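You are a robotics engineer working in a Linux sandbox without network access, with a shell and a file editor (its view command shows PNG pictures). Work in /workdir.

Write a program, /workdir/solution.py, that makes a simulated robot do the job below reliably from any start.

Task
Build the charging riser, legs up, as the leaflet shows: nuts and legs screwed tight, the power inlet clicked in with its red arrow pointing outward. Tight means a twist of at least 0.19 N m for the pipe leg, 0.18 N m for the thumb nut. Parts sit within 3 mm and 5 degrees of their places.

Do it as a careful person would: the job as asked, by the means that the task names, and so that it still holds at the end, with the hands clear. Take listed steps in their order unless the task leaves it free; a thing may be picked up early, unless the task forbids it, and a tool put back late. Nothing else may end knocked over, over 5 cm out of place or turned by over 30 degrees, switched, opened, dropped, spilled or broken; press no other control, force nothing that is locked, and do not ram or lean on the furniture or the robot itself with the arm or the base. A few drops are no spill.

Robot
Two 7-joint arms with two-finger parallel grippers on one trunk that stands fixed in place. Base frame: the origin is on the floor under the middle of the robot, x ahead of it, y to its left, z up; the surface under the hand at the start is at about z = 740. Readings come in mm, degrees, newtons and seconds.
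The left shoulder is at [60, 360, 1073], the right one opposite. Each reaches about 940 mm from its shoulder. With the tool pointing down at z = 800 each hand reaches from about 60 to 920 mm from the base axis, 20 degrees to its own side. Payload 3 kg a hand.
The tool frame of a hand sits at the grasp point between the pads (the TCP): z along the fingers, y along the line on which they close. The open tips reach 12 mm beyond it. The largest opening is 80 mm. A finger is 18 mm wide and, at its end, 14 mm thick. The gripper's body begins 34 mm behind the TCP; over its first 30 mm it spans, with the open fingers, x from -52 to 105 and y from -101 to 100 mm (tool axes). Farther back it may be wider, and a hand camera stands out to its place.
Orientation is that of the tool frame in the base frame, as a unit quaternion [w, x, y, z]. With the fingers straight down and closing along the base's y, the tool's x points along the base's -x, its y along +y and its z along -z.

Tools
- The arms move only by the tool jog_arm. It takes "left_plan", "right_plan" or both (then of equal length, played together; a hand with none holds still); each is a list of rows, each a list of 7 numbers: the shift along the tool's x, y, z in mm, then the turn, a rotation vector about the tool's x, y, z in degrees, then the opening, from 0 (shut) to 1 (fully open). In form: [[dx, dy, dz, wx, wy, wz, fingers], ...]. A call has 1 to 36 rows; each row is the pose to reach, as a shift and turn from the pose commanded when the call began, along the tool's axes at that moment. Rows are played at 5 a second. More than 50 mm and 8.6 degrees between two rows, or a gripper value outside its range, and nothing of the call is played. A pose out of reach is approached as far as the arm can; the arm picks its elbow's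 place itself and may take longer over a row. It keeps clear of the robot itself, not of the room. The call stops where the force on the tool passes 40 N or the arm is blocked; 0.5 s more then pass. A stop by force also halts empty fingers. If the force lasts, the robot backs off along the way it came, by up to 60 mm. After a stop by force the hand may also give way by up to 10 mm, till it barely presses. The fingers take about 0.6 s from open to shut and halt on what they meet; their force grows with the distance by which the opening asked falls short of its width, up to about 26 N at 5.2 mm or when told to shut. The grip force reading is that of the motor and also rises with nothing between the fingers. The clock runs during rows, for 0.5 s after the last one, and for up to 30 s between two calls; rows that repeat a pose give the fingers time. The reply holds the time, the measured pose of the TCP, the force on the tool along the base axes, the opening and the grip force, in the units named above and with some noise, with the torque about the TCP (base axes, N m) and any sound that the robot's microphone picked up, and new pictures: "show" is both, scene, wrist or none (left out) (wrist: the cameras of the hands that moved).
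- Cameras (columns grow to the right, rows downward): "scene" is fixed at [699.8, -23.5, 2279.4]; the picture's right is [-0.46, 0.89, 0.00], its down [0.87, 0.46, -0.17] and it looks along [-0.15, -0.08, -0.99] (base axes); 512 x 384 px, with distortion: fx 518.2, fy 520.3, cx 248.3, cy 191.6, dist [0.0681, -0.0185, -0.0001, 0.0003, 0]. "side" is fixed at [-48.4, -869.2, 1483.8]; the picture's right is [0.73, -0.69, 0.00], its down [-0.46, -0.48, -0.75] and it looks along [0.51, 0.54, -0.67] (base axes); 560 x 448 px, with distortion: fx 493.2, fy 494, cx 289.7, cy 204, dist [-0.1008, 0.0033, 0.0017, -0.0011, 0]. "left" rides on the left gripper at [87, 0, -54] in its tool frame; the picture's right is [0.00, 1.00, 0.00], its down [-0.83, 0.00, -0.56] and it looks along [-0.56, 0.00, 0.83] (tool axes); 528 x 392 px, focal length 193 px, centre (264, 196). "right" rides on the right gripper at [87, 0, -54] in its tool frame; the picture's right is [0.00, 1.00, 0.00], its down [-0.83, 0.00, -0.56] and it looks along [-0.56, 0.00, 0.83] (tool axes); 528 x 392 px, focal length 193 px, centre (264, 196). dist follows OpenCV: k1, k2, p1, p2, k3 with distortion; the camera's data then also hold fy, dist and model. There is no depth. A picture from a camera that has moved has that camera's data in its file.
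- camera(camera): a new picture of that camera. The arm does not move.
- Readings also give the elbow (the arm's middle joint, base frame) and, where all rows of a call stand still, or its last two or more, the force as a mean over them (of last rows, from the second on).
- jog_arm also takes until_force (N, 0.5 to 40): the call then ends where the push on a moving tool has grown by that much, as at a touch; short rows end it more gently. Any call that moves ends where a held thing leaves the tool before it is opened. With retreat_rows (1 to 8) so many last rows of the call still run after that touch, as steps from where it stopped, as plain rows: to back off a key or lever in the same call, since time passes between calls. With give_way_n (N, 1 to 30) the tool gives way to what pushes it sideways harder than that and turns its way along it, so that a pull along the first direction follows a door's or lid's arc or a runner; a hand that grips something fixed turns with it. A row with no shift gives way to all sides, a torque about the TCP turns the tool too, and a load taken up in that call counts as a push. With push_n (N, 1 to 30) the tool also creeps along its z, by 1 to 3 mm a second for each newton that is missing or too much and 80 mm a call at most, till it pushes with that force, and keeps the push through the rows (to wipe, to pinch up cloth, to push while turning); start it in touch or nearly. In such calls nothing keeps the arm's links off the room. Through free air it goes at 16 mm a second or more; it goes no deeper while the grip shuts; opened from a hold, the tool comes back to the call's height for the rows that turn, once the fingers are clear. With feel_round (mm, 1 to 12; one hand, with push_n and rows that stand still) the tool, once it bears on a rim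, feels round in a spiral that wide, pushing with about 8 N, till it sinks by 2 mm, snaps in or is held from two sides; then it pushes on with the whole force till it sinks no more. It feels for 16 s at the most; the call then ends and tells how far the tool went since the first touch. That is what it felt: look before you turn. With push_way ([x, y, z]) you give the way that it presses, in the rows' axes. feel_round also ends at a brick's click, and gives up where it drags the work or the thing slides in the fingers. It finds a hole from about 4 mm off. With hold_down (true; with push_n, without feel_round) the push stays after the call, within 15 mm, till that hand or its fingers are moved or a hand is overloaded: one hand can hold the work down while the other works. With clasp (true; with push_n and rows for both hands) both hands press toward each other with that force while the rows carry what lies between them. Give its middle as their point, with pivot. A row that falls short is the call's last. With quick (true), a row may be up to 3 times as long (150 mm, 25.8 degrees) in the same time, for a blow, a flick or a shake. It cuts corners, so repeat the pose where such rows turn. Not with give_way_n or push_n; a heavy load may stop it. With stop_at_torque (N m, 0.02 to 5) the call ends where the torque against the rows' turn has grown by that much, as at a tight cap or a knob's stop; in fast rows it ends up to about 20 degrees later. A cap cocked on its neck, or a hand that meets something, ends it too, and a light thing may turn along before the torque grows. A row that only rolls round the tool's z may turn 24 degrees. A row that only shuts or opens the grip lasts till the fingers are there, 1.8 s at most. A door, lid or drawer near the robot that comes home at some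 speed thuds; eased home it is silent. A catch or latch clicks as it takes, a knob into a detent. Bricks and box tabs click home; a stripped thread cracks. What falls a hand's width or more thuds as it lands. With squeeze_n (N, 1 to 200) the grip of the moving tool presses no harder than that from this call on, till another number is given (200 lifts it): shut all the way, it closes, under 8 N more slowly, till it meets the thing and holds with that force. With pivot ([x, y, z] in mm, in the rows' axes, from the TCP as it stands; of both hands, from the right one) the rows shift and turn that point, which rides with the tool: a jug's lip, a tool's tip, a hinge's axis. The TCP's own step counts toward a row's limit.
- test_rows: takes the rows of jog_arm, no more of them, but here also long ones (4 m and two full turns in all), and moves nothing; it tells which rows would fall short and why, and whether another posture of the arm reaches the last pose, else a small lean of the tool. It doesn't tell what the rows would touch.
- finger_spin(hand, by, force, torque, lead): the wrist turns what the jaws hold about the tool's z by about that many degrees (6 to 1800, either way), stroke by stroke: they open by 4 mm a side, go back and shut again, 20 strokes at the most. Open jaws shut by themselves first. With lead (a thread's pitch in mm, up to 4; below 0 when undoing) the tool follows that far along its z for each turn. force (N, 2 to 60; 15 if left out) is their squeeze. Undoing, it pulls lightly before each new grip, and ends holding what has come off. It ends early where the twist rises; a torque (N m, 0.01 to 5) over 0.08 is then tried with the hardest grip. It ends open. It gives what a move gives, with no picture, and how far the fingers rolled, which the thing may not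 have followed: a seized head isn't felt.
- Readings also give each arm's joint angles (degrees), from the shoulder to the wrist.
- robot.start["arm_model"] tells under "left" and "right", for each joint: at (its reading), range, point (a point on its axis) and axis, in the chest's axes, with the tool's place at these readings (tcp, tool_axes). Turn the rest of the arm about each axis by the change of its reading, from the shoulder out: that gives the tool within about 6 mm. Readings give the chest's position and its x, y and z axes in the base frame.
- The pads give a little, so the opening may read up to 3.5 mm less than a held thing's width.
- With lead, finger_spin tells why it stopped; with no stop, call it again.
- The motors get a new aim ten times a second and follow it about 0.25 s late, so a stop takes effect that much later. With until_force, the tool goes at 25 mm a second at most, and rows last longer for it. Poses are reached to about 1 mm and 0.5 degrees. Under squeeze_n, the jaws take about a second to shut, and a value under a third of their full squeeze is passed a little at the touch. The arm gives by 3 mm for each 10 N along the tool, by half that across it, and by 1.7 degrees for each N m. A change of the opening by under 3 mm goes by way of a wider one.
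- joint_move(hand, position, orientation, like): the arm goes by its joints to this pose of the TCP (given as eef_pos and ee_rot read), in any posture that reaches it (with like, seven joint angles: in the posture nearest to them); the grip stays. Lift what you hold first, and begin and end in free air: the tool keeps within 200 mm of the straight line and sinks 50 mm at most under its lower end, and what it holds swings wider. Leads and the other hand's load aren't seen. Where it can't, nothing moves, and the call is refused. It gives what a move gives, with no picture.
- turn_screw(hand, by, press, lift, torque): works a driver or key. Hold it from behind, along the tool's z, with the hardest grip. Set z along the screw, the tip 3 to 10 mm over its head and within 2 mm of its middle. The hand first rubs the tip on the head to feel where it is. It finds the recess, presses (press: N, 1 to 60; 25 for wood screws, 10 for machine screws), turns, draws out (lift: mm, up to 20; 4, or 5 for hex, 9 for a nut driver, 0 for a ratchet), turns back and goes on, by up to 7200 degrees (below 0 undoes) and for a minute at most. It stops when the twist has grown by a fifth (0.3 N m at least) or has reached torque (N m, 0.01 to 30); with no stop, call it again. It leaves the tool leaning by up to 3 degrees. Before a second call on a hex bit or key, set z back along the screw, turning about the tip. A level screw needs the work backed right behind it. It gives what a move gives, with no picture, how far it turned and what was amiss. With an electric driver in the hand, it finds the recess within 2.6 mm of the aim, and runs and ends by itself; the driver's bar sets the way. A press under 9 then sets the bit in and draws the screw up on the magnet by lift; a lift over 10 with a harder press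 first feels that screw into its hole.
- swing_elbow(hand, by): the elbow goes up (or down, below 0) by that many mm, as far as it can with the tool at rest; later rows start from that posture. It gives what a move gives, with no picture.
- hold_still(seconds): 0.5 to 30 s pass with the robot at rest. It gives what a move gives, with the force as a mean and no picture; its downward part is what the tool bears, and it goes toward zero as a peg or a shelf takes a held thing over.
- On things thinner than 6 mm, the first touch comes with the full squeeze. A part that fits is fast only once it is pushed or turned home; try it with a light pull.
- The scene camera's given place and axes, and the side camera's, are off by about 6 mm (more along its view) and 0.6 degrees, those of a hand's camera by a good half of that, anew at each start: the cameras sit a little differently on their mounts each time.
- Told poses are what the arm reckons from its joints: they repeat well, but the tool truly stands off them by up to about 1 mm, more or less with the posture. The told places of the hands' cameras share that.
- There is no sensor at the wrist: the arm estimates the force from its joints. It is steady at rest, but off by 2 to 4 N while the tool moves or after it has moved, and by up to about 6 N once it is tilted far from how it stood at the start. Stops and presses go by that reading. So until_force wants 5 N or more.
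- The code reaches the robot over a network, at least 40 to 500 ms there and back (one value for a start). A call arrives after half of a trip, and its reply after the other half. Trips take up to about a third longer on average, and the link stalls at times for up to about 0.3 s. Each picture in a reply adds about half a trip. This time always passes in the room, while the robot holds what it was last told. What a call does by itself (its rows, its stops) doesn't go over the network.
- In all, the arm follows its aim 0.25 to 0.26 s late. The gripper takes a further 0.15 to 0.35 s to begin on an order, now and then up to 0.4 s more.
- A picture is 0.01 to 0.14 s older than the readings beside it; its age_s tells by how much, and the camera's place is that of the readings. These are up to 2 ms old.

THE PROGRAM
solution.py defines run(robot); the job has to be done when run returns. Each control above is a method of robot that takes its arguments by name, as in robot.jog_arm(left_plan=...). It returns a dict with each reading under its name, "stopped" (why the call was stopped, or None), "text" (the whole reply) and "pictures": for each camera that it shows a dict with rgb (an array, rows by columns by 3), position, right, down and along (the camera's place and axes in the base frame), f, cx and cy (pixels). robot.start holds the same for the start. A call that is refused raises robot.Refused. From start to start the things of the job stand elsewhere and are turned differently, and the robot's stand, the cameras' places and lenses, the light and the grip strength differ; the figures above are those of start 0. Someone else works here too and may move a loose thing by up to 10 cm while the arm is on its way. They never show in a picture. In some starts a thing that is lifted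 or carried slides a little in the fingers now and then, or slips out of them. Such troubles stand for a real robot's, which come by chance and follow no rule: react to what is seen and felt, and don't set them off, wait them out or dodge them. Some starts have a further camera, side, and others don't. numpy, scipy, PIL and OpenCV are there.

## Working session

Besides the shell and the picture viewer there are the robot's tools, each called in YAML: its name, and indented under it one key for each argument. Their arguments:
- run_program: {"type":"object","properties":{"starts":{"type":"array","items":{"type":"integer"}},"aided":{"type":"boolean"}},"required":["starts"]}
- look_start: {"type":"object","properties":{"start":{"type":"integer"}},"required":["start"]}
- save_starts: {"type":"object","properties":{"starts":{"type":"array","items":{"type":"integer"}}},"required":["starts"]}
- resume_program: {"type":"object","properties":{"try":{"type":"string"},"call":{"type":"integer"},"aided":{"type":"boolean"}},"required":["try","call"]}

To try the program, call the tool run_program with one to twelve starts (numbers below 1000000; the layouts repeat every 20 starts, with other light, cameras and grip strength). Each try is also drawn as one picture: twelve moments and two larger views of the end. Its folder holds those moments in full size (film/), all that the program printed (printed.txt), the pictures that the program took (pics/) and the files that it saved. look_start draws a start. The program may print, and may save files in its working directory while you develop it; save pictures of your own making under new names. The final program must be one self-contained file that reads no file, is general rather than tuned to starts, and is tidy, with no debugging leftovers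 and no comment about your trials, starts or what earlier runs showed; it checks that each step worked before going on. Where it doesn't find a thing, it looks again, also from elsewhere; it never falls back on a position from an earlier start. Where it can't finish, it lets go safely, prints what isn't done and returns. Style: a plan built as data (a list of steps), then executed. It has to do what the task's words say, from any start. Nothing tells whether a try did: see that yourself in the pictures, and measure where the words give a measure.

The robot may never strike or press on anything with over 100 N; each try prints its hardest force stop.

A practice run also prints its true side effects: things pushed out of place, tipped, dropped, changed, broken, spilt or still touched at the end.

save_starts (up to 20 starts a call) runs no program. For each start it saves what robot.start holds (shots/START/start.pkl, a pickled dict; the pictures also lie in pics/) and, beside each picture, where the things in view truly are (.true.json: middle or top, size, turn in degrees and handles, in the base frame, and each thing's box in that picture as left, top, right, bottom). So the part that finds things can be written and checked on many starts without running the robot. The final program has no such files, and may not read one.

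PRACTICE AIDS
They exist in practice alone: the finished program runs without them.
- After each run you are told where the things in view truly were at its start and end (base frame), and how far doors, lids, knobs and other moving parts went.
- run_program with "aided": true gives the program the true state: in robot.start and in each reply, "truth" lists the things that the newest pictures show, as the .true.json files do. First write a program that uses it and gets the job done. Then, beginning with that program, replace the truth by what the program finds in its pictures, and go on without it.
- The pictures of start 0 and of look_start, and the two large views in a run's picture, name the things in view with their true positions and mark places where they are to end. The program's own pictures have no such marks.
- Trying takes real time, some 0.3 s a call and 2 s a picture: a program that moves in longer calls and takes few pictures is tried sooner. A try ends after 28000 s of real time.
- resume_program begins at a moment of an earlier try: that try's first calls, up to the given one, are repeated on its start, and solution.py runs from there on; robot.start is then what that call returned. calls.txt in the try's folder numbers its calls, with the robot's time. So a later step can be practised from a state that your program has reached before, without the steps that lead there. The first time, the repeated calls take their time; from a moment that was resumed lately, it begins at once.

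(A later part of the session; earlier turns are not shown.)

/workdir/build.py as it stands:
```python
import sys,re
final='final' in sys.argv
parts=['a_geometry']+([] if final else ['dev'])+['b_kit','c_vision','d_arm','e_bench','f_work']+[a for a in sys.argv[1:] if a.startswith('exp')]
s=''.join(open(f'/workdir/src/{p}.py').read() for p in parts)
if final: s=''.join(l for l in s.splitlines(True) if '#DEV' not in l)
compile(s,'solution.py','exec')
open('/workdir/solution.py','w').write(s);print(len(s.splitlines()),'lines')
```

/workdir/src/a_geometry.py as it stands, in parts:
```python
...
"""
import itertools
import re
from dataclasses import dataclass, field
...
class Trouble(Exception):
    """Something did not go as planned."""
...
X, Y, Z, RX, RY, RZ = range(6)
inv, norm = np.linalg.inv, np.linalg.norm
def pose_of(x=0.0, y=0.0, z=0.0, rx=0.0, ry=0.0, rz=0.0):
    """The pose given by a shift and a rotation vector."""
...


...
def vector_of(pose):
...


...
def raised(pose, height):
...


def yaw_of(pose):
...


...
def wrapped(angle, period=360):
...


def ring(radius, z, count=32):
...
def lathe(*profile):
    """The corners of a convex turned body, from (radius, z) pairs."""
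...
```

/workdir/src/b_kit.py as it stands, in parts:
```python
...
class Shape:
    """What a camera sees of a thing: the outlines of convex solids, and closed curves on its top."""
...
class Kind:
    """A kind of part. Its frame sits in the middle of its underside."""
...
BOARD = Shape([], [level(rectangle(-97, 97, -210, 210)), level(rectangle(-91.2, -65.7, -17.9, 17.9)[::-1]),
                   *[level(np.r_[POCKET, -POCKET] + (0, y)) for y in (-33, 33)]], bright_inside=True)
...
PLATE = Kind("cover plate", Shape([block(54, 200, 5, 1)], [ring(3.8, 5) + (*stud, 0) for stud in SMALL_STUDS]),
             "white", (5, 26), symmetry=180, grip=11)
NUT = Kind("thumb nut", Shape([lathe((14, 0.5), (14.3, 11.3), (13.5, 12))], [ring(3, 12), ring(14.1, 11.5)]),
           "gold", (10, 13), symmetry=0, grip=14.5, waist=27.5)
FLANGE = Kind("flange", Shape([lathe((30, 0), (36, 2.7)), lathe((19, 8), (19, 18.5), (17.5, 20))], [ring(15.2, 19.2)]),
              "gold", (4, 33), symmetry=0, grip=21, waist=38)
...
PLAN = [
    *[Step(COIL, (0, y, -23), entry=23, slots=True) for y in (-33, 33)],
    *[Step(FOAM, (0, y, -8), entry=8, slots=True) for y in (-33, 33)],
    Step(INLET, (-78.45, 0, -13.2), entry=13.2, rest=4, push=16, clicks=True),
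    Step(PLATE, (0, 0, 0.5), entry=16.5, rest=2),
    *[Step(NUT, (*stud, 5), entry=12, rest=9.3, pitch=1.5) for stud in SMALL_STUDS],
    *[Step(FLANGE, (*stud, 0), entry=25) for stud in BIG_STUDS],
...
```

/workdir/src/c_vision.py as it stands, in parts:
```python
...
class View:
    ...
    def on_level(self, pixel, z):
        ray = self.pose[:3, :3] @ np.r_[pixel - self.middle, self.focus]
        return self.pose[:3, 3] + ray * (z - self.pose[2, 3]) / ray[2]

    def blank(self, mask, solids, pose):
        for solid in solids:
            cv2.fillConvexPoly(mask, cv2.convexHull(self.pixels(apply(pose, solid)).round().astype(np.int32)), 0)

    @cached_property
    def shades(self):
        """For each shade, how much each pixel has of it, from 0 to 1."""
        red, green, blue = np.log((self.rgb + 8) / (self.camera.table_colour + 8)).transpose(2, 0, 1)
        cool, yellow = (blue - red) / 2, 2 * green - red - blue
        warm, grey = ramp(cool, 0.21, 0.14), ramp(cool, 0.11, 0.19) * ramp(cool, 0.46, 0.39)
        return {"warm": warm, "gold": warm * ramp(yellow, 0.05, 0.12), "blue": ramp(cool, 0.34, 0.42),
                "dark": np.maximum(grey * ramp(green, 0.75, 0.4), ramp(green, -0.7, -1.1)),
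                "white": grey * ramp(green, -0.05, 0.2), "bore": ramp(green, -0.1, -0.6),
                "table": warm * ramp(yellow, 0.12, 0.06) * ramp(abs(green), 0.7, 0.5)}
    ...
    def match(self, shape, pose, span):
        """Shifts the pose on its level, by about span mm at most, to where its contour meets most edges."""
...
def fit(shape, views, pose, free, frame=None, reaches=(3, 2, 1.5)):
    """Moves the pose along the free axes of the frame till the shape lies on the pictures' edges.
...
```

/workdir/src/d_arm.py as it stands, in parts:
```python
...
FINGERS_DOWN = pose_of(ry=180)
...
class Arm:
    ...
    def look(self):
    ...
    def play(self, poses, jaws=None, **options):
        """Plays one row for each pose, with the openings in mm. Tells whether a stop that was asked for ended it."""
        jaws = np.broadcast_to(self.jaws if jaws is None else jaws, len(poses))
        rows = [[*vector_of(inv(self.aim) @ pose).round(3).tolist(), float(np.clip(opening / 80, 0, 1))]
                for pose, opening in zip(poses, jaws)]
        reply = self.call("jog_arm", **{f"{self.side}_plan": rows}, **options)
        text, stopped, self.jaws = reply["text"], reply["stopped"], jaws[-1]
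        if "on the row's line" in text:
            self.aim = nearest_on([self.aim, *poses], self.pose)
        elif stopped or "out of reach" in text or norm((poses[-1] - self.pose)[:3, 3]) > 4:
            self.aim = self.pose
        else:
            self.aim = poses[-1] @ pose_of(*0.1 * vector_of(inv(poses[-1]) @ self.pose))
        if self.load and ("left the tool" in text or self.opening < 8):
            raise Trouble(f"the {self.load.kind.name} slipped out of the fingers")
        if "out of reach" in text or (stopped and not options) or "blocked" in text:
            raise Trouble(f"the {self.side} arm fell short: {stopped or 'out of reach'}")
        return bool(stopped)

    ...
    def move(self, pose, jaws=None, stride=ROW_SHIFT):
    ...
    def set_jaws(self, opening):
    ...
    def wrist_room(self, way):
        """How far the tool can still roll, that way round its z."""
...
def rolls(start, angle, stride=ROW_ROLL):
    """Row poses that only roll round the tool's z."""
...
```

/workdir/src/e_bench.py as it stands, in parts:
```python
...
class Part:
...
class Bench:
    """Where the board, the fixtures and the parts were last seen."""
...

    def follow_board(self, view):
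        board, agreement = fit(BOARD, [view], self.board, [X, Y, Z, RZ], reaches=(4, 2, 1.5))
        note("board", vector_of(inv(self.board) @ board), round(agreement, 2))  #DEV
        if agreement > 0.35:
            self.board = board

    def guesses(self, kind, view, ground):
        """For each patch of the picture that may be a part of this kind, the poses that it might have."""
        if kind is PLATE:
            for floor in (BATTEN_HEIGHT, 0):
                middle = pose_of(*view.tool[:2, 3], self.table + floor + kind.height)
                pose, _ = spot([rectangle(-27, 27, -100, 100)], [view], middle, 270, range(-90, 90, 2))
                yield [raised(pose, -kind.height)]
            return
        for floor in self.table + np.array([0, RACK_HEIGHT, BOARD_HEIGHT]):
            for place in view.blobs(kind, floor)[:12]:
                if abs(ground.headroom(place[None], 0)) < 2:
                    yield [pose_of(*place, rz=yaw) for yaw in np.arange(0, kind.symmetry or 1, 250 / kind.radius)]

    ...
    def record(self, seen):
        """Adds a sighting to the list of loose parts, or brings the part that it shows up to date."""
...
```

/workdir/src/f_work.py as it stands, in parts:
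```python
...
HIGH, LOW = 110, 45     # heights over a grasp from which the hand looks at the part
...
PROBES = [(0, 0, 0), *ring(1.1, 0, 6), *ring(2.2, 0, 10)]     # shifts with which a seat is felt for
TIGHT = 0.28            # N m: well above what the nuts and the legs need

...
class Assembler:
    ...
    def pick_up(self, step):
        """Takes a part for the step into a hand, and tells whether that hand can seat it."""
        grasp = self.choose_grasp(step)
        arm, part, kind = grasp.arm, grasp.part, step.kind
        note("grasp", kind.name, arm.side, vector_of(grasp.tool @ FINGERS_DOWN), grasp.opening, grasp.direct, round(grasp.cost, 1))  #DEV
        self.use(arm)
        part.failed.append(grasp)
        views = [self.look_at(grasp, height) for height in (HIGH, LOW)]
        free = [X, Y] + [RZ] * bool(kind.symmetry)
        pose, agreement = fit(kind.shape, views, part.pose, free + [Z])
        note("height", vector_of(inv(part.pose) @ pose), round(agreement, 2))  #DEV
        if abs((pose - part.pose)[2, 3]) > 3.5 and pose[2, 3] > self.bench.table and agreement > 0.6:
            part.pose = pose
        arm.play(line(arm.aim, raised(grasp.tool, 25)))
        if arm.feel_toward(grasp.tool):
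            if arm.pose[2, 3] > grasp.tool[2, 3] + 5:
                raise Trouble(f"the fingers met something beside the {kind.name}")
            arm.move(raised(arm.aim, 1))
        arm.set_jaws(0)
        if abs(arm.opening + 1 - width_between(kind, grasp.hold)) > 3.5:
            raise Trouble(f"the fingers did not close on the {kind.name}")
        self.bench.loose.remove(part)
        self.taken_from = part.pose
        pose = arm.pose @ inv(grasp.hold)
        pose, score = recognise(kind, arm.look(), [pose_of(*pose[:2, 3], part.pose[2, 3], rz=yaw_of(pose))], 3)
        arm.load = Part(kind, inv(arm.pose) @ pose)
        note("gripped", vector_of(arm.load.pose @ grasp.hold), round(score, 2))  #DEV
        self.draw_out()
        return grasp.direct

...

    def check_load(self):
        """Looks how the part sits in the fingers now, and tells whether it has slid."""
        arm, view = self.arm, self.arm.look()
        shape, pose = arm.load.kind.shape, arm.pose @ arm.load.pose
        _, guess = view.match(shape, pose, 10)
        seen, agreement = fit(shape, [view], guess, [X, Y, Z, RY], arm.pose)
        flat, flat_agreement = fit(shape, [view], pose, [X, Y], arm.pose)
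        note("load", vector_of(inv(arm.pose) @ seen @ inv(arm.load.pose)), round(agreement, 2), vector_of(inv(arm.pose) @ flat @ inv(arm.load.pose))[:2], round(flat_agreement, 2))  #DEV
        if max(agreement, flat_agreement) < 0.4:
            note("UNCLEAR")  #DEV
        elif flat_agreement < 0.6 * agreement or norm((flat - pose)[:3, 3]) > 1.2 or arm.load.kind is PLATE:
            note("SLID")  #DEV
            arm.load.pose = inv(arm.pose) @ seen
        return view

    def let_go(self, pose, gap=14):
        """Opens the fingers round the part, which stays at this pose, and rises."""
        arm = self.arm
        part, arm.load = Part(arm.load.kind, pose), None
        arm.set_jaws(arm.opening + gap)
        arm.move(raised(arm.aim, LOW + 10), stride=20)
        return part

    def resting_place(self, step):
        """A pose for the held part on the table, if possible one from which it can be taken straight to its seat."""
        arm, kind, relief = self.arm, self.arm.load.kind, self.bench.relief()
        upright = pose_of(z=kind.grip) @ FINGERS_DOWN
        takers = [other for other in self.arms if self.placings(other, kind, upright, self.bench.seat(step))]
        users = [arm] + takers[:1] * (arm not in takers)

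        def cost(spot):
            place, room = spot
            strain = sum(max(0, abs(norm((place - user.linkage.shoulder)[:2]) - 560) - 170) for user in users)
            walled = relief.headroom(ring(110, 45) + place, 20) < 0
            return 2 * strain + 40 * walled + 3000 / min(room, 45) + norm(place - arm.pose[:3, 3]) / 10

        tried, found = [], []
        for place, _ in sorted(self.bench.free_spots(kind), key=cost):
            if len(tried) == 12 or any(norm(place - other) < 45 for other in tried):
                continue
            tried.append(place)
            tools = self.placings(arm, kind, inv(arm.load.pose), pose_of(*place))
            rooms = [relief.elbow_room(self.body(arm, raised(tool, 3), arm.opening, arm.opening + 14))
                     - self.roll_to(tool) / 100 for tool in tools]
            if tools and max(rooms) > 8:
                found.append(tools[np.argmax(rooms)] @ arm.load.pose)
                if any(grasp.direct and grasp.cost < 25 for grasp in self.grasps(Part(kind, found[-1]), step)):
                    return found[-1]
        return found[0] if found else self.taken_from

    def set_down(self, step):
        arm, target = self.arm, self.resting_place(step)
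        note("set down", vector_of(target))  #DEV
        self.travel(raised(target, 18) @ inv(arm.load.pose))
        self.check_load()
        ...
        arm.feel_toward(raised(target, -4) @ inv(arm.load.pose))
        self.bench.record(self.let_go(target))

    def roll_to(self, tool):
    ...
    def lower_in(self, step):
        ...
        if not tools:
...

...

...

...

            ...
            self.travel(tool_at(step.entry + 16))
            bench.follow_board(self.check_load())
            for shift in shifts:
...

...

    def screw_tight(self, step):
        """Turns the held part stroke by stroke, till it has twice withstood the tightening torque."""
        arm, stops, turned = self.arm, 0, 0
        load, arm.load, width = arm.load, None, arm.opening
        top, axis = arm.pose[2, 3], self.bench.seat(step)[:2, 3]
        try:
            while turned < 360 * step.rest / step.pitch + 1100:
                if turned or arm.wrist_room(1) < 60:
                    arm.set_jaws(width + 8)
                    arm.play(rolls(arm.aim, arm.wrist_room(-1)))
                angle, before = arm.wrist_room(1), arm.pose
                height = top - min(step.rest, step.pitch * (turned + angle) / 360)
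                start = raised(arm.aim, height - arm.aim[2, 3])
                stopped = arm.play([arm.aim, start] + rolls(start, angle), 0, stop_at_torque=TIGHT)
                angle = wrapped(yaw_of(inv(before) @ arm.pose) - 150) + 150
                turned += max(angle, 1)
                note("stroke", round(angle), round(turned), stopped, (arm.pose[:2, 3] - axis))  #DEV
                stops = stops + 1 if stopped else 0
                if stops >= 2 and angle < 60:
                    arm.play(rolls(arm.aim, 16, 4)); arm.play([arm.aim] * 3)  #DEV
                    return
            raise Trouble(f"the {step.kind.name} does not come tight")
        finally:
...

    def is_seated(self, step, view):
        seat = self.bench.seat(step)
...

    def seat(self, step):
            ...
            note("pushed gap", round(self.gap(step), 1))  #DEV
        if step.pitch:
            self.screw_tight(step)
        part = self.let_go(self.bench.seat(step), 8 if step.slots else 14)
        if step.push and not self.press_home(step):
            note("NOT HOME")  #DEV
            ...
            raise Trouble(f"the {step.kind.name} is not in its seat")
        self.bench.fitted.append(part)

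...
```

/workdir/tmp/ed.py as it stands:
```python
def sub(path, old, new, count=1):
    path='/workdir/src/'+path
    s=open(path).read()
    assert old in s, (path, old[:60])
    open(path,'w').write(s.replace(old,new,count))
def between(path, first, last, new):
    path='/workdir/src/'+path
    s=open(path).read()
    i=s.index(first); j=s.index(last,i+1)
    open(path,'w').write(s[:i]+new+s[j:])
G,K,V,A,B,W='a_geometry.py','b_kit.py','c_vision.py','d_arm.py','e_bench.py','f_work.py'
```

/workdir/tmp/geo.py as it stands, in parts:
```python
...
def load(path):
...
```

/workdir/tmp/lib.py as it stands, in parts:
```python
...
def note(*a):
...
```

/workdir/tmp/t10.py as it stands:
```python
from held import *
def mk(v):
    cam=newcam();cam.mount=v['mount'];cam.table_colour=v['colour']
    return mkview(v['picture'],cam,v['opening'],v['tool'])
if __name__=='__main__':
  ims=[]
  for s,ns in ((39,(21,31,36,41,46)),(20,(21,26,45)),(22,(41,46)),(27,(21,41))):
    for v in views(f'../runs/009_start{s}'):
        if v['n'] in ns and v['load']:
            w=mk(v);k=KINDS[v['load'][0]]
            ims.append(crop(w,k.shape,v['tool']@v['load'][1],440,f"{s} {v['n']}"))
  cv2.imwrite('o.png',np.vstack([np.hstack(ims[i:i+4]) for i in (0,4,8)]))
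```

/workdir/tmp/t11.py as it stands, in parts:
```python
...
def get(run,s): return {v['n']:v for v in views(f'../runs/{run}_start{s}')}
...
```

```bash
cd /workdir/tmp && python - <<'EOF'
from ed import *
between(K,'NUT = Kind','FLANGE = Kind','''NUT = Kind("thumb nut", Shape([lathe((13.2, 3.7), (13.9, 14.3), (13.2, 15.2))], [ring(2.5, 15.2), ring(13.2, 15.2)]),
           "gold", (13, 12.5), symmetry=0, grip=15.5, waist=27.5)
''')
sub(K,"entry=12, rest=9.3, pitch=1.5)","entry=12.3, rest=6.5, pitch=1)")
sub(A,'''            raise Trouble(f"the {self.load.kind.name} slipped out of the fingers")''','''            name, self.load = self.load.kind.name, None
            raise Trouble(f"the {name} slipped out of the fingers")''')
between(W,'    def check_load(self):','    def let_go(','''    def check_load(self):
        """Looks how the part sits in the fingers now, as it may have slid down or turned. Returns the picture."""
        arm, view = self.arm, self.arm.look()
        shape, pose = arm.load.kind.shape, arm.pose @ arm.load.pose
        _, guess = view.match(shape, pose, 12)
        turned, agreement = fit(shape, [view], guess, [X, Y, Z, RY], arm.pose)
        guess = max((raised(pose, -drop) for drop in np.arange(-3, 9, 0.7)), key=lambda at: view.match(shape, at, 0)[0])
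        slid, slid_agreement = fit(shape, [view], guess, [Z])
        note("load", vector_of(inv(arm.pose) @ turned @ inv(arm.load.pose)), round(agreement, 2), round((slid - pose)[2, 3], 2), round(slid_agreement, 2), "SLID" * bool(abs(slid - pose)[2, 3] > 1.2), "TURNED" * bool(slid_agreement < 0.7 * agreement))  #DEV
        if max(agreement, slid_agreement) > 0.4:
            is_turned = slid_agreement < (0.9 if arm.load.kind is PLATE else 0.7) * agreement
            arm.load.pose = inv(arm.pose) @ (turned if is_turned else slid)
        return view

''')
between(W,'        pose = arm.pose @ inv(grasp.hold)\n','        note("gripped"','''        pose = arm.pose @ inv(grasp.hold)
        pose = pose_of(*pose[:2, 3], part.pose[2, 3], rz=yaw_of(pose))
        seen, score = fit(kind.shape, [arm.look()], pose, [X], pose_of(rz=yaw_of(arm.pose)), (6, 3, 1.5))
        arm.load = Part(kind, inv(arm.pose) @ (seen if score > 0.4 else pose))
''')
between(W,'    def screw_tight(self','    def is_seated(','''    def screw_tight(self, step):
        """Turns the held part stroke by stroke, and tells whether it has twice withstood the tightening torque."""
        arm, stops, turned = self.arm, 0, 0
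        arm.load, width, top = None, arm.opening, arm.pose[2, 3]
        thread = 360 * step.rest / step.pitch
        while turned < thread + 900:
            if turned or arm.wrist_room(1) < 60:
                arm.set_jaws(width + 8)
                arm.play(rolls(arm.aim, arm.wrist_room(-1)))
            angle, before = arm.wrist_room(1), arm.pose
            start = raised(arm.aim, top - step.pitch * min(thread, turned + angle) / 360 - arm.aim[2, 3])
            torque = TIGHT if turned < thread + 300 else JUST_TIGHT
            stopped = arm.play([arm.aim, start] + rolls(start, angle), 0, stop_at_torque=torque)
            angle = wrapped(yaw_of(inv(before) @ arm.pose) - 150) + 150
            turned += max(angle, 1)
            note("stroke", round(angle), round(turned), stopped, (arm.pose - self.bench.seat(step))[:2, 3])  #DEV
            stops = stops + 1 if stopped else 0
            if stops >= 2 and angle < 60:
                return True
        return False

''')
sub(W,"TIGHT = 0.28            # N m: well above what the nuts and the legs need","TIGHT, JUST_TIGHT = 0.28, 0.2   # N m; the lower one serves where the fingers slip")
between(W,'    def let_go(self','    def resting_place(','''    def let_go(self, gap=14):
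        arm = self.arm
        arm.load = None
        arm.set_jaws(arm.opening + gap)
        arm.move(raised(arm.aim, LOW + 10), stride=20)

''')
sub(W,"        self.bench.record(self.let_go(target))\n","        self.bench.record(Part(arm.load.kind, target))\n        self.let_go()\n")
sub(W,'''        if step.pitch:
            self.screw_tight(step)
        part = self.let_go(self.bench.seat(step), 8 if step.slots else 14)
''','''        if step.pitch and not self.screw_tight(step):
            note("NOT TIGHT")  #DEV
            print(f"The fingers slip on the {step.kind.name}; it may not be tight.")
        self.let_go(8 if step.slots else 14)
''')
sub(W,"self.bench.fitted.append(part)","self.bench.fitted.append(Part(step.kind, self.bench.seat(step)))")
sub(V,'''    @cached_property
    def shades(self):''','''    def without(self, parts):
        """The same picture, with these parts left out of account."""
        view = copy.copy(self)
        view.clear = self.clear.copy()
        for part in parts:
            self.blank(view.clear, part.kind.shape.solids, part.pose)
        view.clear = np.maximum(cv2.erode(view.clear, np.ones((5, 5))), 0)
        return view

    @cached_property
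    def shades(self):''')
sub(V,"np.maximum(cv2.erode(view.clear, np.ones((5, 5))), 0)","cv2.erode(view.clear, np.ones((5, 5)))")
sub(G,"import itertools\n","import copy\nimport itertools\n")
between(B,'    def follow_board(self','    def guesses(','''    def follow_board(self, view, *held):
        """Brings the board's pose up to date, as it lies loose."""
        view = view.without(self.fitted + list(held))
        board, agreement = max((fit(BOARD, [view], self.board, [X, Y, Z, RZ], reaches=reaches)
                                for reaches in ((3, 2, 1.5), (12, 8, 4, 2, 1.5))), key=lambda result: result[1])
        note("board", vector_of(inv(self.board) @ board), round(agreement, 2))  #DEV
        if agreement > 0.5:
            for part in self.fitted:
                part.pose = board @ inv(self.board) @ part.pose
            self.board = board

''')
sub(W,"bench.follow_board(self.check_load())","bench.follow_board(self.check_load(), Part(step.kind, arm.pose @ arm.load.pose))")
EOF
cd .. && python build.py && cd tmp && cat > t13.py <<'EOF'
from t11 import *
VERBOSE[0]=1
class FakeArm: pass
for run,s in (('012',39),('009',39),('009',22)):
  D=get(run,s)
  for n,v in D.items():
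    if v['why']=='check_load' and D[n-1]['why']=='pick_up':
        k=KINDS[v['load'][0]];g=D[n-1];old=g['tool']@v['load'][1]
        hold=pose_of(z=k.grip,rz=round(yaw_of(inv(v['load'][1])@FINGERS_DOWN)/15)*15)@FINGERS_DOWN
        pose=g['tool']@inv(hold);pose=pose_of(*pose[:2,3],old[2,3] if k is not NUT else 740.4,rz=yaw_of(pose))
        seen,score=fit(k.shape,[mk(g)],pose,[X],pose_of(rz=yaw_of(g['tool'])),(6,3,1.5))
        print(s,n,k.name,vector_of(inv(g['tool'])@seen@hold)[:3],round(score,2),'old',vector_of(v['load'][1]@hold)[:2],end=' ')
        a=Assembler.__new__(Assembler);a.arm=FakeArm();a.arm.pose=v['tool'];a.arm.load=Part(k,inv(g['tool'])@seen);a.arm.look=lambda:mk(v)
        a.check_load()
D=get('012',39);b=Bench(pose_of(626,-132,770.4,rz=-6))
for n,v in D.items():
    if v['why']=='seat':
        st=PLAN[len(b.fitted)];b.fitted.append(Part(st.kind,b.seat(st)));b.follow_board(mk(v))
    elif v['why']=='check_load' and D[n+1]['why']=='seat': b.follow_board(mk(v),Part(KINDS[v['load'][0]],v['tool']@v['load'][1]))
EOF
python t13.py
```

```text
1262 lines
39 21 coil unit [-0.03 -0.02  0.05] 0.71 old [-0.02 -0.39] ## load [-3.02  0.01  2.31 -0.   -0.38  0.  ] 0.95 0.03 0.76  
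39 26 coil unit [ 0.92 -0.08 -0.55] 0.69 old [ 0.8  -0.59] ## load [-2.91  0.05  2.28 -0.   -0.65  0.  ] 0.97 0.03 0.85  
39 31 foam pad [ 0.4  -0.    0.05] 0.98 old [ 0.4  -0.02] ## load [-1.79  0.1   1.22  0.    0.56  0.  ] 0.98 0.07 0.88  
39 36 foam pad [0.14 0.02 0.15] 0.98 old [0.14 0.  ] ## load [-1.52  0.16  1.14  0.    0.95 -0.  ] 0.93 -0.14 0.98  
39 45 power inlet [-0.8  -0.11  0.55] 0.78 old [-1.   -0.34] ## load [-0.68 -0.11  4.32 -0.    3.78  0.  ] 0.82 -4.04 0.67 SLID 
39 50 cover plate [0.24 0.   0.14] 0.65 old [ 1.29 -0.04] ## load [ 0.02  0.1   0.98 -0.   -0.09 -0.  ] 0.94 -0.84 0.88  
39 55 thumb nut [ 2.46  0.01 -1.41] 0.87 old [-2.74  0.05] ## load [-4.56  0.06  3.03 -0.    0.72  0.  ] 1.0 -0.14 0.71  
39 61 thumb nut [ 2.99  0.04 -0.9 ] 0.99 old [-2.32  0.12] ## load [-3.96 -0.    2.64  0.    0.97 -0.  ] 0.98 -0.06 0.75  
39 67 thumb nut [-1.25  0.05  3.2 ] 0.96 old [-0.14  0.09] ## load [-3.67  0.04  2.43 -0.    1.04 -0.  ] 0.98 -0.08 0.85  
39 72 thumb nut [ 3.54 -0.   -1.3 ] 0.94 old [-1.23 -0.06] ## load [-3.21 -0.06  2.36  0.    0.15  0.  ] 0.98 -0.09 0.84  
39 78 thumb nut [ 2.38 -0.01 -1.4 ] 0.98 old [-2.54 -0.07] ## load [-3.6  -0.02  2.61 -0.   -0.07 -0.  ] 0.99 -0.12 0.84  
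39 84 thumb nut [ 0.1  -0.02  2.1 ] 0.98 old [ 0.63 -0.09] ## load [-3.68 -0.09  2.79 -0.   -0.19  0.  ] 0.97 -0.14 0.84  
39 89 flange [-0.01  0.   -0.55] 0.76 old [-0.01  0.01] ## load [-1.56 -0.06  1.1  -0.    1.27  0.  ] 0.68 -2.04 0.67 SLID 
39 94 flange [0.14 0.04 0.15] 0.78 old [0.14 0.03] ## load [ 0.65 -0.06  1.89 -0.    0.07 -0.  ] 0.64 -2.47 0.64 SLID 
39 99 flange [-0.86 -0.06 -0.25] 0.72 old [-0.84  0.1 ] ## load [ 0.44  0.1   1.74  0.   -0.17 -0.  ] 0.67 -2.08 0.65 SLID 
39 21 coil unit [ 0.08 -0.    0.01] 0.83 old [ 0.09 -0.25] ## load [-2.65  0.03  2.05 -0.   -0.55  0.  ] 0.98 0.07 0.78  
39 26 coil unit [ 1.79 -0.1   1.31] 0.77 old [1.8  0.31] ## load [-2.67  0.16  2.3   0.   -0.84  0.  ] 0.95 -0.05 0.8  
39 31 foam pad [0.61 0.   0.51] 0.97 old [ 0.62 -0.04] ## load [-1.22  0.22  0.92 -0.    0.18 -0.  ] 0.98 0.02 0.93  
39 36 foam pad [-0.38  0.    0.01] 0.98 old [-0.38 -0.01] ## load [-1.47  0.07  3.72 -0.    0.96  0.  ] 0.98 -2.7 0.97 SLID 
39 41 power inlet [-0.18 -0.01  0.01] 0.8 old [-0.3  -0.26] ## load [-0.45 -0.18  0.04 -0.    2.53 -0.  ] 0.89 0.1 0.78  
39 46 cover plate [ 0.48 -0.01 -7.79] 0.68 old [ 1.5  -0.04] ## load [ 0.94  0.18  0.6  -0.   -0.08 -0.  ] 0.76 -0.75 0.66  
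22 21 coil unit [1.5  0.07 0.44] 0.69 old [ 1.49 -0.77] ## load [-1.98 -0.52  1.45 -0.    0.31  0.  ] 0.89 -0.02 0.8  
22 26 coil unit [ 3.39 -0.07 -0.98] 0.78 old [3.32 0.7 ] ## load [ 0.09  0.4  -0.53 -0.    1.27 -0.  ] 0.89 0.3 0.75  
22 31 foam pad [-1.   -0.1  -0.05] 0.9 old [-0.98 -0.34] ## load [ 2.1  -0.17 -1.41 -0.   -0.58  0.  ] 0.0 -0.01 0.9  
22 36 foam pad [-0.96 -0.04  1.45] 0.93 old [-0.95 -0.19] ## load [ 1.42 -0.21 -0.91 -0.   -0.18  0.  ] 0.0 -0.11 0.72  
22 41 power inlet [-1.95  0.03 -0.25] 0.71 old [-1.94 -0.17] ## load [-1.46 -0.2   0.72 -0.    2.97 -0.  ] 0.96 0.05 0.74  
22 46 cover plate [-0.72  0.03 -8.96] 0.6 old [0.6  0.03] ## load [ 1.97  0.07  0.44 -0.    0.11  0.  ] 0.62 -1.03 0.68  
## board [0.11 0.04 0.42 0.   0.   0.18] 1.0
## board [-0.16 -0.04 -0.31  0.    0.    0.02] 1.0
## board [ 0.51  0.06  0.21  0.    0.   -0.15] 0.97
## board [-0.11 -0.06 -0.18  0.    0.    0.11] 0.98
## board [-0.42 -0.04 -0.    0.    0.    0.01] 1.0
## board [ 0.21  0.25  0.16  0.    0.   -0.03] 0.98
## board [-0.15 -0.33 -0.32  0.    0.    0.03] 0.97
## board [ 0.1   0.03  0.28  0.    0.   -0.  ] 0.99
## board [ 0.06  0.47 -0.38  0.    0.   -0.06] 0.97
## board [ 0.11 -0.45  0.2   0.    0.   -0.02] 1.0
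## board [-0.25  0.24  0.06  0.    0.    0.07] 0.98
## board [ 0.17 -0.24 -0.03  0.    0.   -0.09] 0.99
## board [0.04 0.27 0.09 0.   0.   0.02] 0.99
## board [ 0.23 -0.03  0.08  0.    0.    0.03] 0.97
## board [-0.86  0.42  0.08  0.    0.   -0.16] 0.9
## board [ 0.4  -0.23 -0.19  0.    0.   -0.19] 0.99
## board [-0.02 -0.31  0.29  0.    0.    0.29] 0.93
## board [ 0.12  0.32 -0.13  0.    0.   -0.08] 1.0
## board [-0.1   0.04 -0.29  0.    0.    0.  ] 0.99
## board [-0.36  0.17 -0.1   0.    0.    0.05] 0.99
## board [ 0.95 -0.44  0.48  0.    0.   -0.07] 0.94
## board [-0.19 -0.26  0.1   0.    0.   -0.03] 1.0
```

```bash
cd /workdir && wc -l src/*.py && cat src/a_geometry.py && cat src/b_kit.py
```

```text
  101 src/a_geometry.py
   90 src/b_kit.py
  237 src/c_vision.py
  192 src/d_arm.py
   22 src/dev.py
  141 src/e_bench.py
   22 src/exp2.py
   32 src/exp3.py
   22 src/exp4.py
   42 src/exp5.py
   31 src/explib.py
  479 src/f_work.py
 1411 total
"""Builds the charging riser, legs up, in the order of its leaflet.

Everything is found with the hand cameras, which are first calibrated on the board.
Lengths are in mm and angles in degrees; poses are 4 x 4 matrices.
"""
import copy
import itertools
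import re
from dataclasses import dataclass, field
from functools import cached_property

import cv2
import numpy as np
from scipy.optimize import least_squares
from scipy.spatial import ConvexHull
from scipy.spatial.transform import Rotation


class Trouble(Exception):
    """Something did not go as planned."""


class Stuck(Trouble):
    """Trouble that trying again will not mend."""


# ---------------------------------------------------------------- geometry

X, Y, Z, RX, RY, RZ = range(6)
inv, norm = np.linalg.inv, np.linalg.norm


def pose_of(x=0.0, y=0.0, z=0.0, rx=0.0, ry=0.0, rz=0.0):
    """The pose given by a shift and a rotation vector."""
    pose = np.eye(4)
    pose[:3, :3] = cv2.Rodrigues(np.radians([rx, ry, rz]))[0]
    pose[:3, 3] = x, y, z
    return pose


def pose_from(position, axes):
    return pose_of(*position, *Rotation.from_matrix(np.transpose(axes)).as_rotvec(degrees=True))


def vector_of(pose):
    return np.r_[pose[:3, 3], Rotation.from_matrix(pose[:3, :3]).as_rotvec(degrees=True)]


def apply(pose, points):
    return np.asarray(points, float) @ pose[:3, :3].T + pose[:3, 3]


def raised(pose, height):
    return pose_of(z=height) @ pose


def yaw_of(pose):
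    return np.degrees(np.arctan2(pose[1, 0], pose[0, 0]))


def tilt_of(pose):
    return np.degrees(np.arccos(np.clip(pose[2, 2], -1, 1)))


def wrapped(angle, period=360):
    return (angle + period / 2) % period - period / 2


def ring(radius, z, count=32):
    angle = np.linspace(0, 2 * np.pi, count, endpoint=False)
    return np.c_[radius * np.cos(angle), radius * np.sin(angle), np.full(count, z)]


def lathe(*profile):
    """The corners of a convex turned body, from (radius, z) pairs."""
    return np.vstack([ring(radius, z) for radius, z in profile])


def block(length, width, height, radius):
    """The corners of a block with rounded upright edges that stands on the origin."""
    middles = itertools.product(*[(radius - side / 2, side / 2 - radius) for side in (length, width)], (0, height))
    return np.vstack([ring(radius, 0, 12) + middle for middle in middles])


def grid(*axes):
    return np.stack(np.meshgrid(*axes, indexing="ij"), -1).reshape(-1, len(axes)).astype(float)


def rectangle(x0, x1, y0, y1):
    return np.array([[x1, y1], [x0, y1], [x0, y0], [x1, y0]], float)



def skin(solid, spacing):
    """Points all over the surface of a convex solid."""
    points = []
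    for first, second, third in solid[ConvexHull(solid).simplices]:
        parts = grid(*[np.linspace(0, 1, int(2 * norm(end - first) / spacing) + 2) for end in (second, third)])
        points.append(first + parts[parts.sum(1) < 1.001] @ [second - first, third - first])
    points = np.vstack([solid, *points])
    return points[np.unique((points / spacing).round(), axis=0, return_index=True)[1]]


# ---------------------------------------------------------------- the kit

@dataclass(eq=False)
class Shape:
    """What a camera sees of a thing: the outlines of convex solids, and closed curves on its top."""
    solids: list
    marks: list
    bright_inside: bool = False


@dataclass(eq=False)
class Kind:
    """A kind of part. Its frame sits in the middle of its underside."""
    name: str
    shape: Shape
    shade: str          # its colour beside the table's
    core: tuple         # height and radius of a level disc that shows this colour
    symmetry: int       # the turn after which it is the same again, 0 if it is round
    grip: float         # height of the grasp point
    waist: float = 0    # diameter there, if it is round

    def __post_init__(self):
        self.corners = np.vstack(self.shape.solids)
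        self.radius, self.height = norm(self.corners[:, :2], axis=1).max(), self.corners[:, 2].max()
        self.skin = np.vstack([skin(solid, 6) for solid in self.shape.solids])


def level(corners, z=0.0):
    return np.c_[corners, np.full(len(corners), z)]


TABLE_HEIGHT = 740      # roughly; the board gives it exactly
BOARD_HEIGHT, RACK_HEIGHT, BATTEN_HEIGHT = 30, 20, 12
POCKET = np.array([(46.05, -13.6), (26, -13.6), (26, -26), (-26, -26), (-26, -13.6), (-46.05, -13.6)])
BOARD = Shape([], [level(rectangle(-97, 97, -210, 210)), level(rectangle(-91.2, -65.7, -17.9, 17.9)[::-1]),
                   *[level(np.r_[POCKET, -POCKET] + (0, y)) for y in (-33, 33)]], bright_inside=True)
SMALL_STUDS = [(0, -82), (0, 82)]
BIG_STUDS = [(52, -160), (-52, -160), (52, 160), (-52, 160)]
BOARD_SOLIDS = [grid((-97, 97), (-210, 210), (-BOARD_HEIGHT, 0)),
                *[lathe((3, 0), (3, 17)) + (*stud, 0) for stud in SMALL_STUDS],
                *[lathe((5, 0), (5, 25)) + (*stud, 0) for stud in BIG_STUDS]]
RACK_OUTLINE = [rectangle(-160, 160, -55, 55)]
RACK_SOLIDS = [grid((-160, 160), (-55, 55), (-RACK_HEIGHT, 0))]
LEAFLET_OUTLINE = [rectangle(0, 20, -210, 210)]
LEAFLET_SOLIDS = [grid((0.56 * z, 192 - 0.16 * z), (-212, 212), (z, z + 10)) for z in range(0, 260, 10)]
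BATTEN_SOLIDS = [grid((-47, 47), (y - 7, y + 7), (-BATTEN_HEIGHT, 0)) for y in (-50, 50)]

COIL = Kind("coil unit", Shape([np.r_[block(48, 48, 15, 3), block(49.8, 49.8, 13, 4) + (0, 0, 1)]], []),
            "dark", (10, 23), symmetry=90, grip=17.5)
FOAM = Kind("foam pad", Shape([np.r_[block(48, 48, 9, 1), block(49, 49, 8, 1) + (0, 0, 0.5)]], []),
            "blue", (6, 21), symmetry=90, grip=14.5)
INLET = Kind("power inlet", Shape([block(24, 34, 27, 1)], [level([(-6.5, 0), (5, -6), (5, 6)], 27)]),
             "white", (15, 12), symmetry=360, grip=28.5)
PLATE = Kind("cover plate", Shape([block(54, 200, 5, 1)], [ring(3.8, 5) + (*stud, 0) for stud in SMALL_STUDS]),
             "white", (5, 26), symmetry=180, grip=11)
NUT = Kind("thumb nut", Shape([lathe((13.2, 3.7), (13.9, 14.3), (13.2, 15.2))], [ring(2.5, 15.2), ring(13.2, 15.2)]),
           "gold", (13, 12.5), symmetry=0, grip=15.5, waist=27.5)
FLANGE = Kind("flange", Shape([lathe((30, 0), (36, 2.7)), lathe((19, 8), (19, 18.5), (17.5, 20))], [ring(15.2, 19.2)]),
              "gold", (4, 33), symmetry=0, grip=21, waist=38)
LEG = Kind("pipe leg", Shape([lathe((13.35, 0), (13.35, 114.3), (12.7, 115))], [ring(10.3, 114.2)]),
           "bore", (114, 9), symmetry=0, grip=101, waist=26.7)
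GLIDE = Kind("foot glide", Shape([lathe((8.5, 0), (9.7, 3), (9.7, 14)), lathe((14.75, 14), (14.75, 24.5), (8, 27.5))], []),
             "dark", (17, 13), symmetry=0, grip=26, waist=29.5)


@dataclass
class Step:
    """One part and how it goes into its seat. Heights count from the seat."""
    kind: Kind
    seat: tuple             # in the board's frame, whose x points away from the inlet's edge
    entry: float            # the height below which the part has to be in line
    rest: float = 0         # the height down to which it slides freely
    push: float = 0         # the force that takes it home from there, in N
    pitch: float = 0        # or the pitch of the thread that does
    slots: bool = False     # the fingers have to go into the board's slots
    clicks: bool = False


PLAN = [
    *[Step(COIL, (0, y, -23), entry=23, slots=True) for y in (-33, 33)],
    *[Step(FOAM, (0, y, -8), entry=8, slots=True) for y in (-33, 33)],
    Step(INLET, (-78.45, 0, -13.2), entry=13.2, rest=4, push=16, clicks=True),
    Step(PLATE, (0, 0, 0.5), entry=16.5, rest=2),
    *[Step(NUT, (*stud, 5), entry=12.3, rest=6.5, pitch=1) for stud in SMALL_STUDS],
    *[Step(FLANGE, (*stud, 0), entry=25) for stud in BIG_STUDS],
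    *[Step(LEG, (*stud, 5.5), entry=19.5, rest=5, pitch=1.5) for stud in BIG_STUDS],
    *[Step(GLIDE, (*stud, 106.5), entry=14, rest=12.5, push=20) for stud in BIG_STUDS],
]
```

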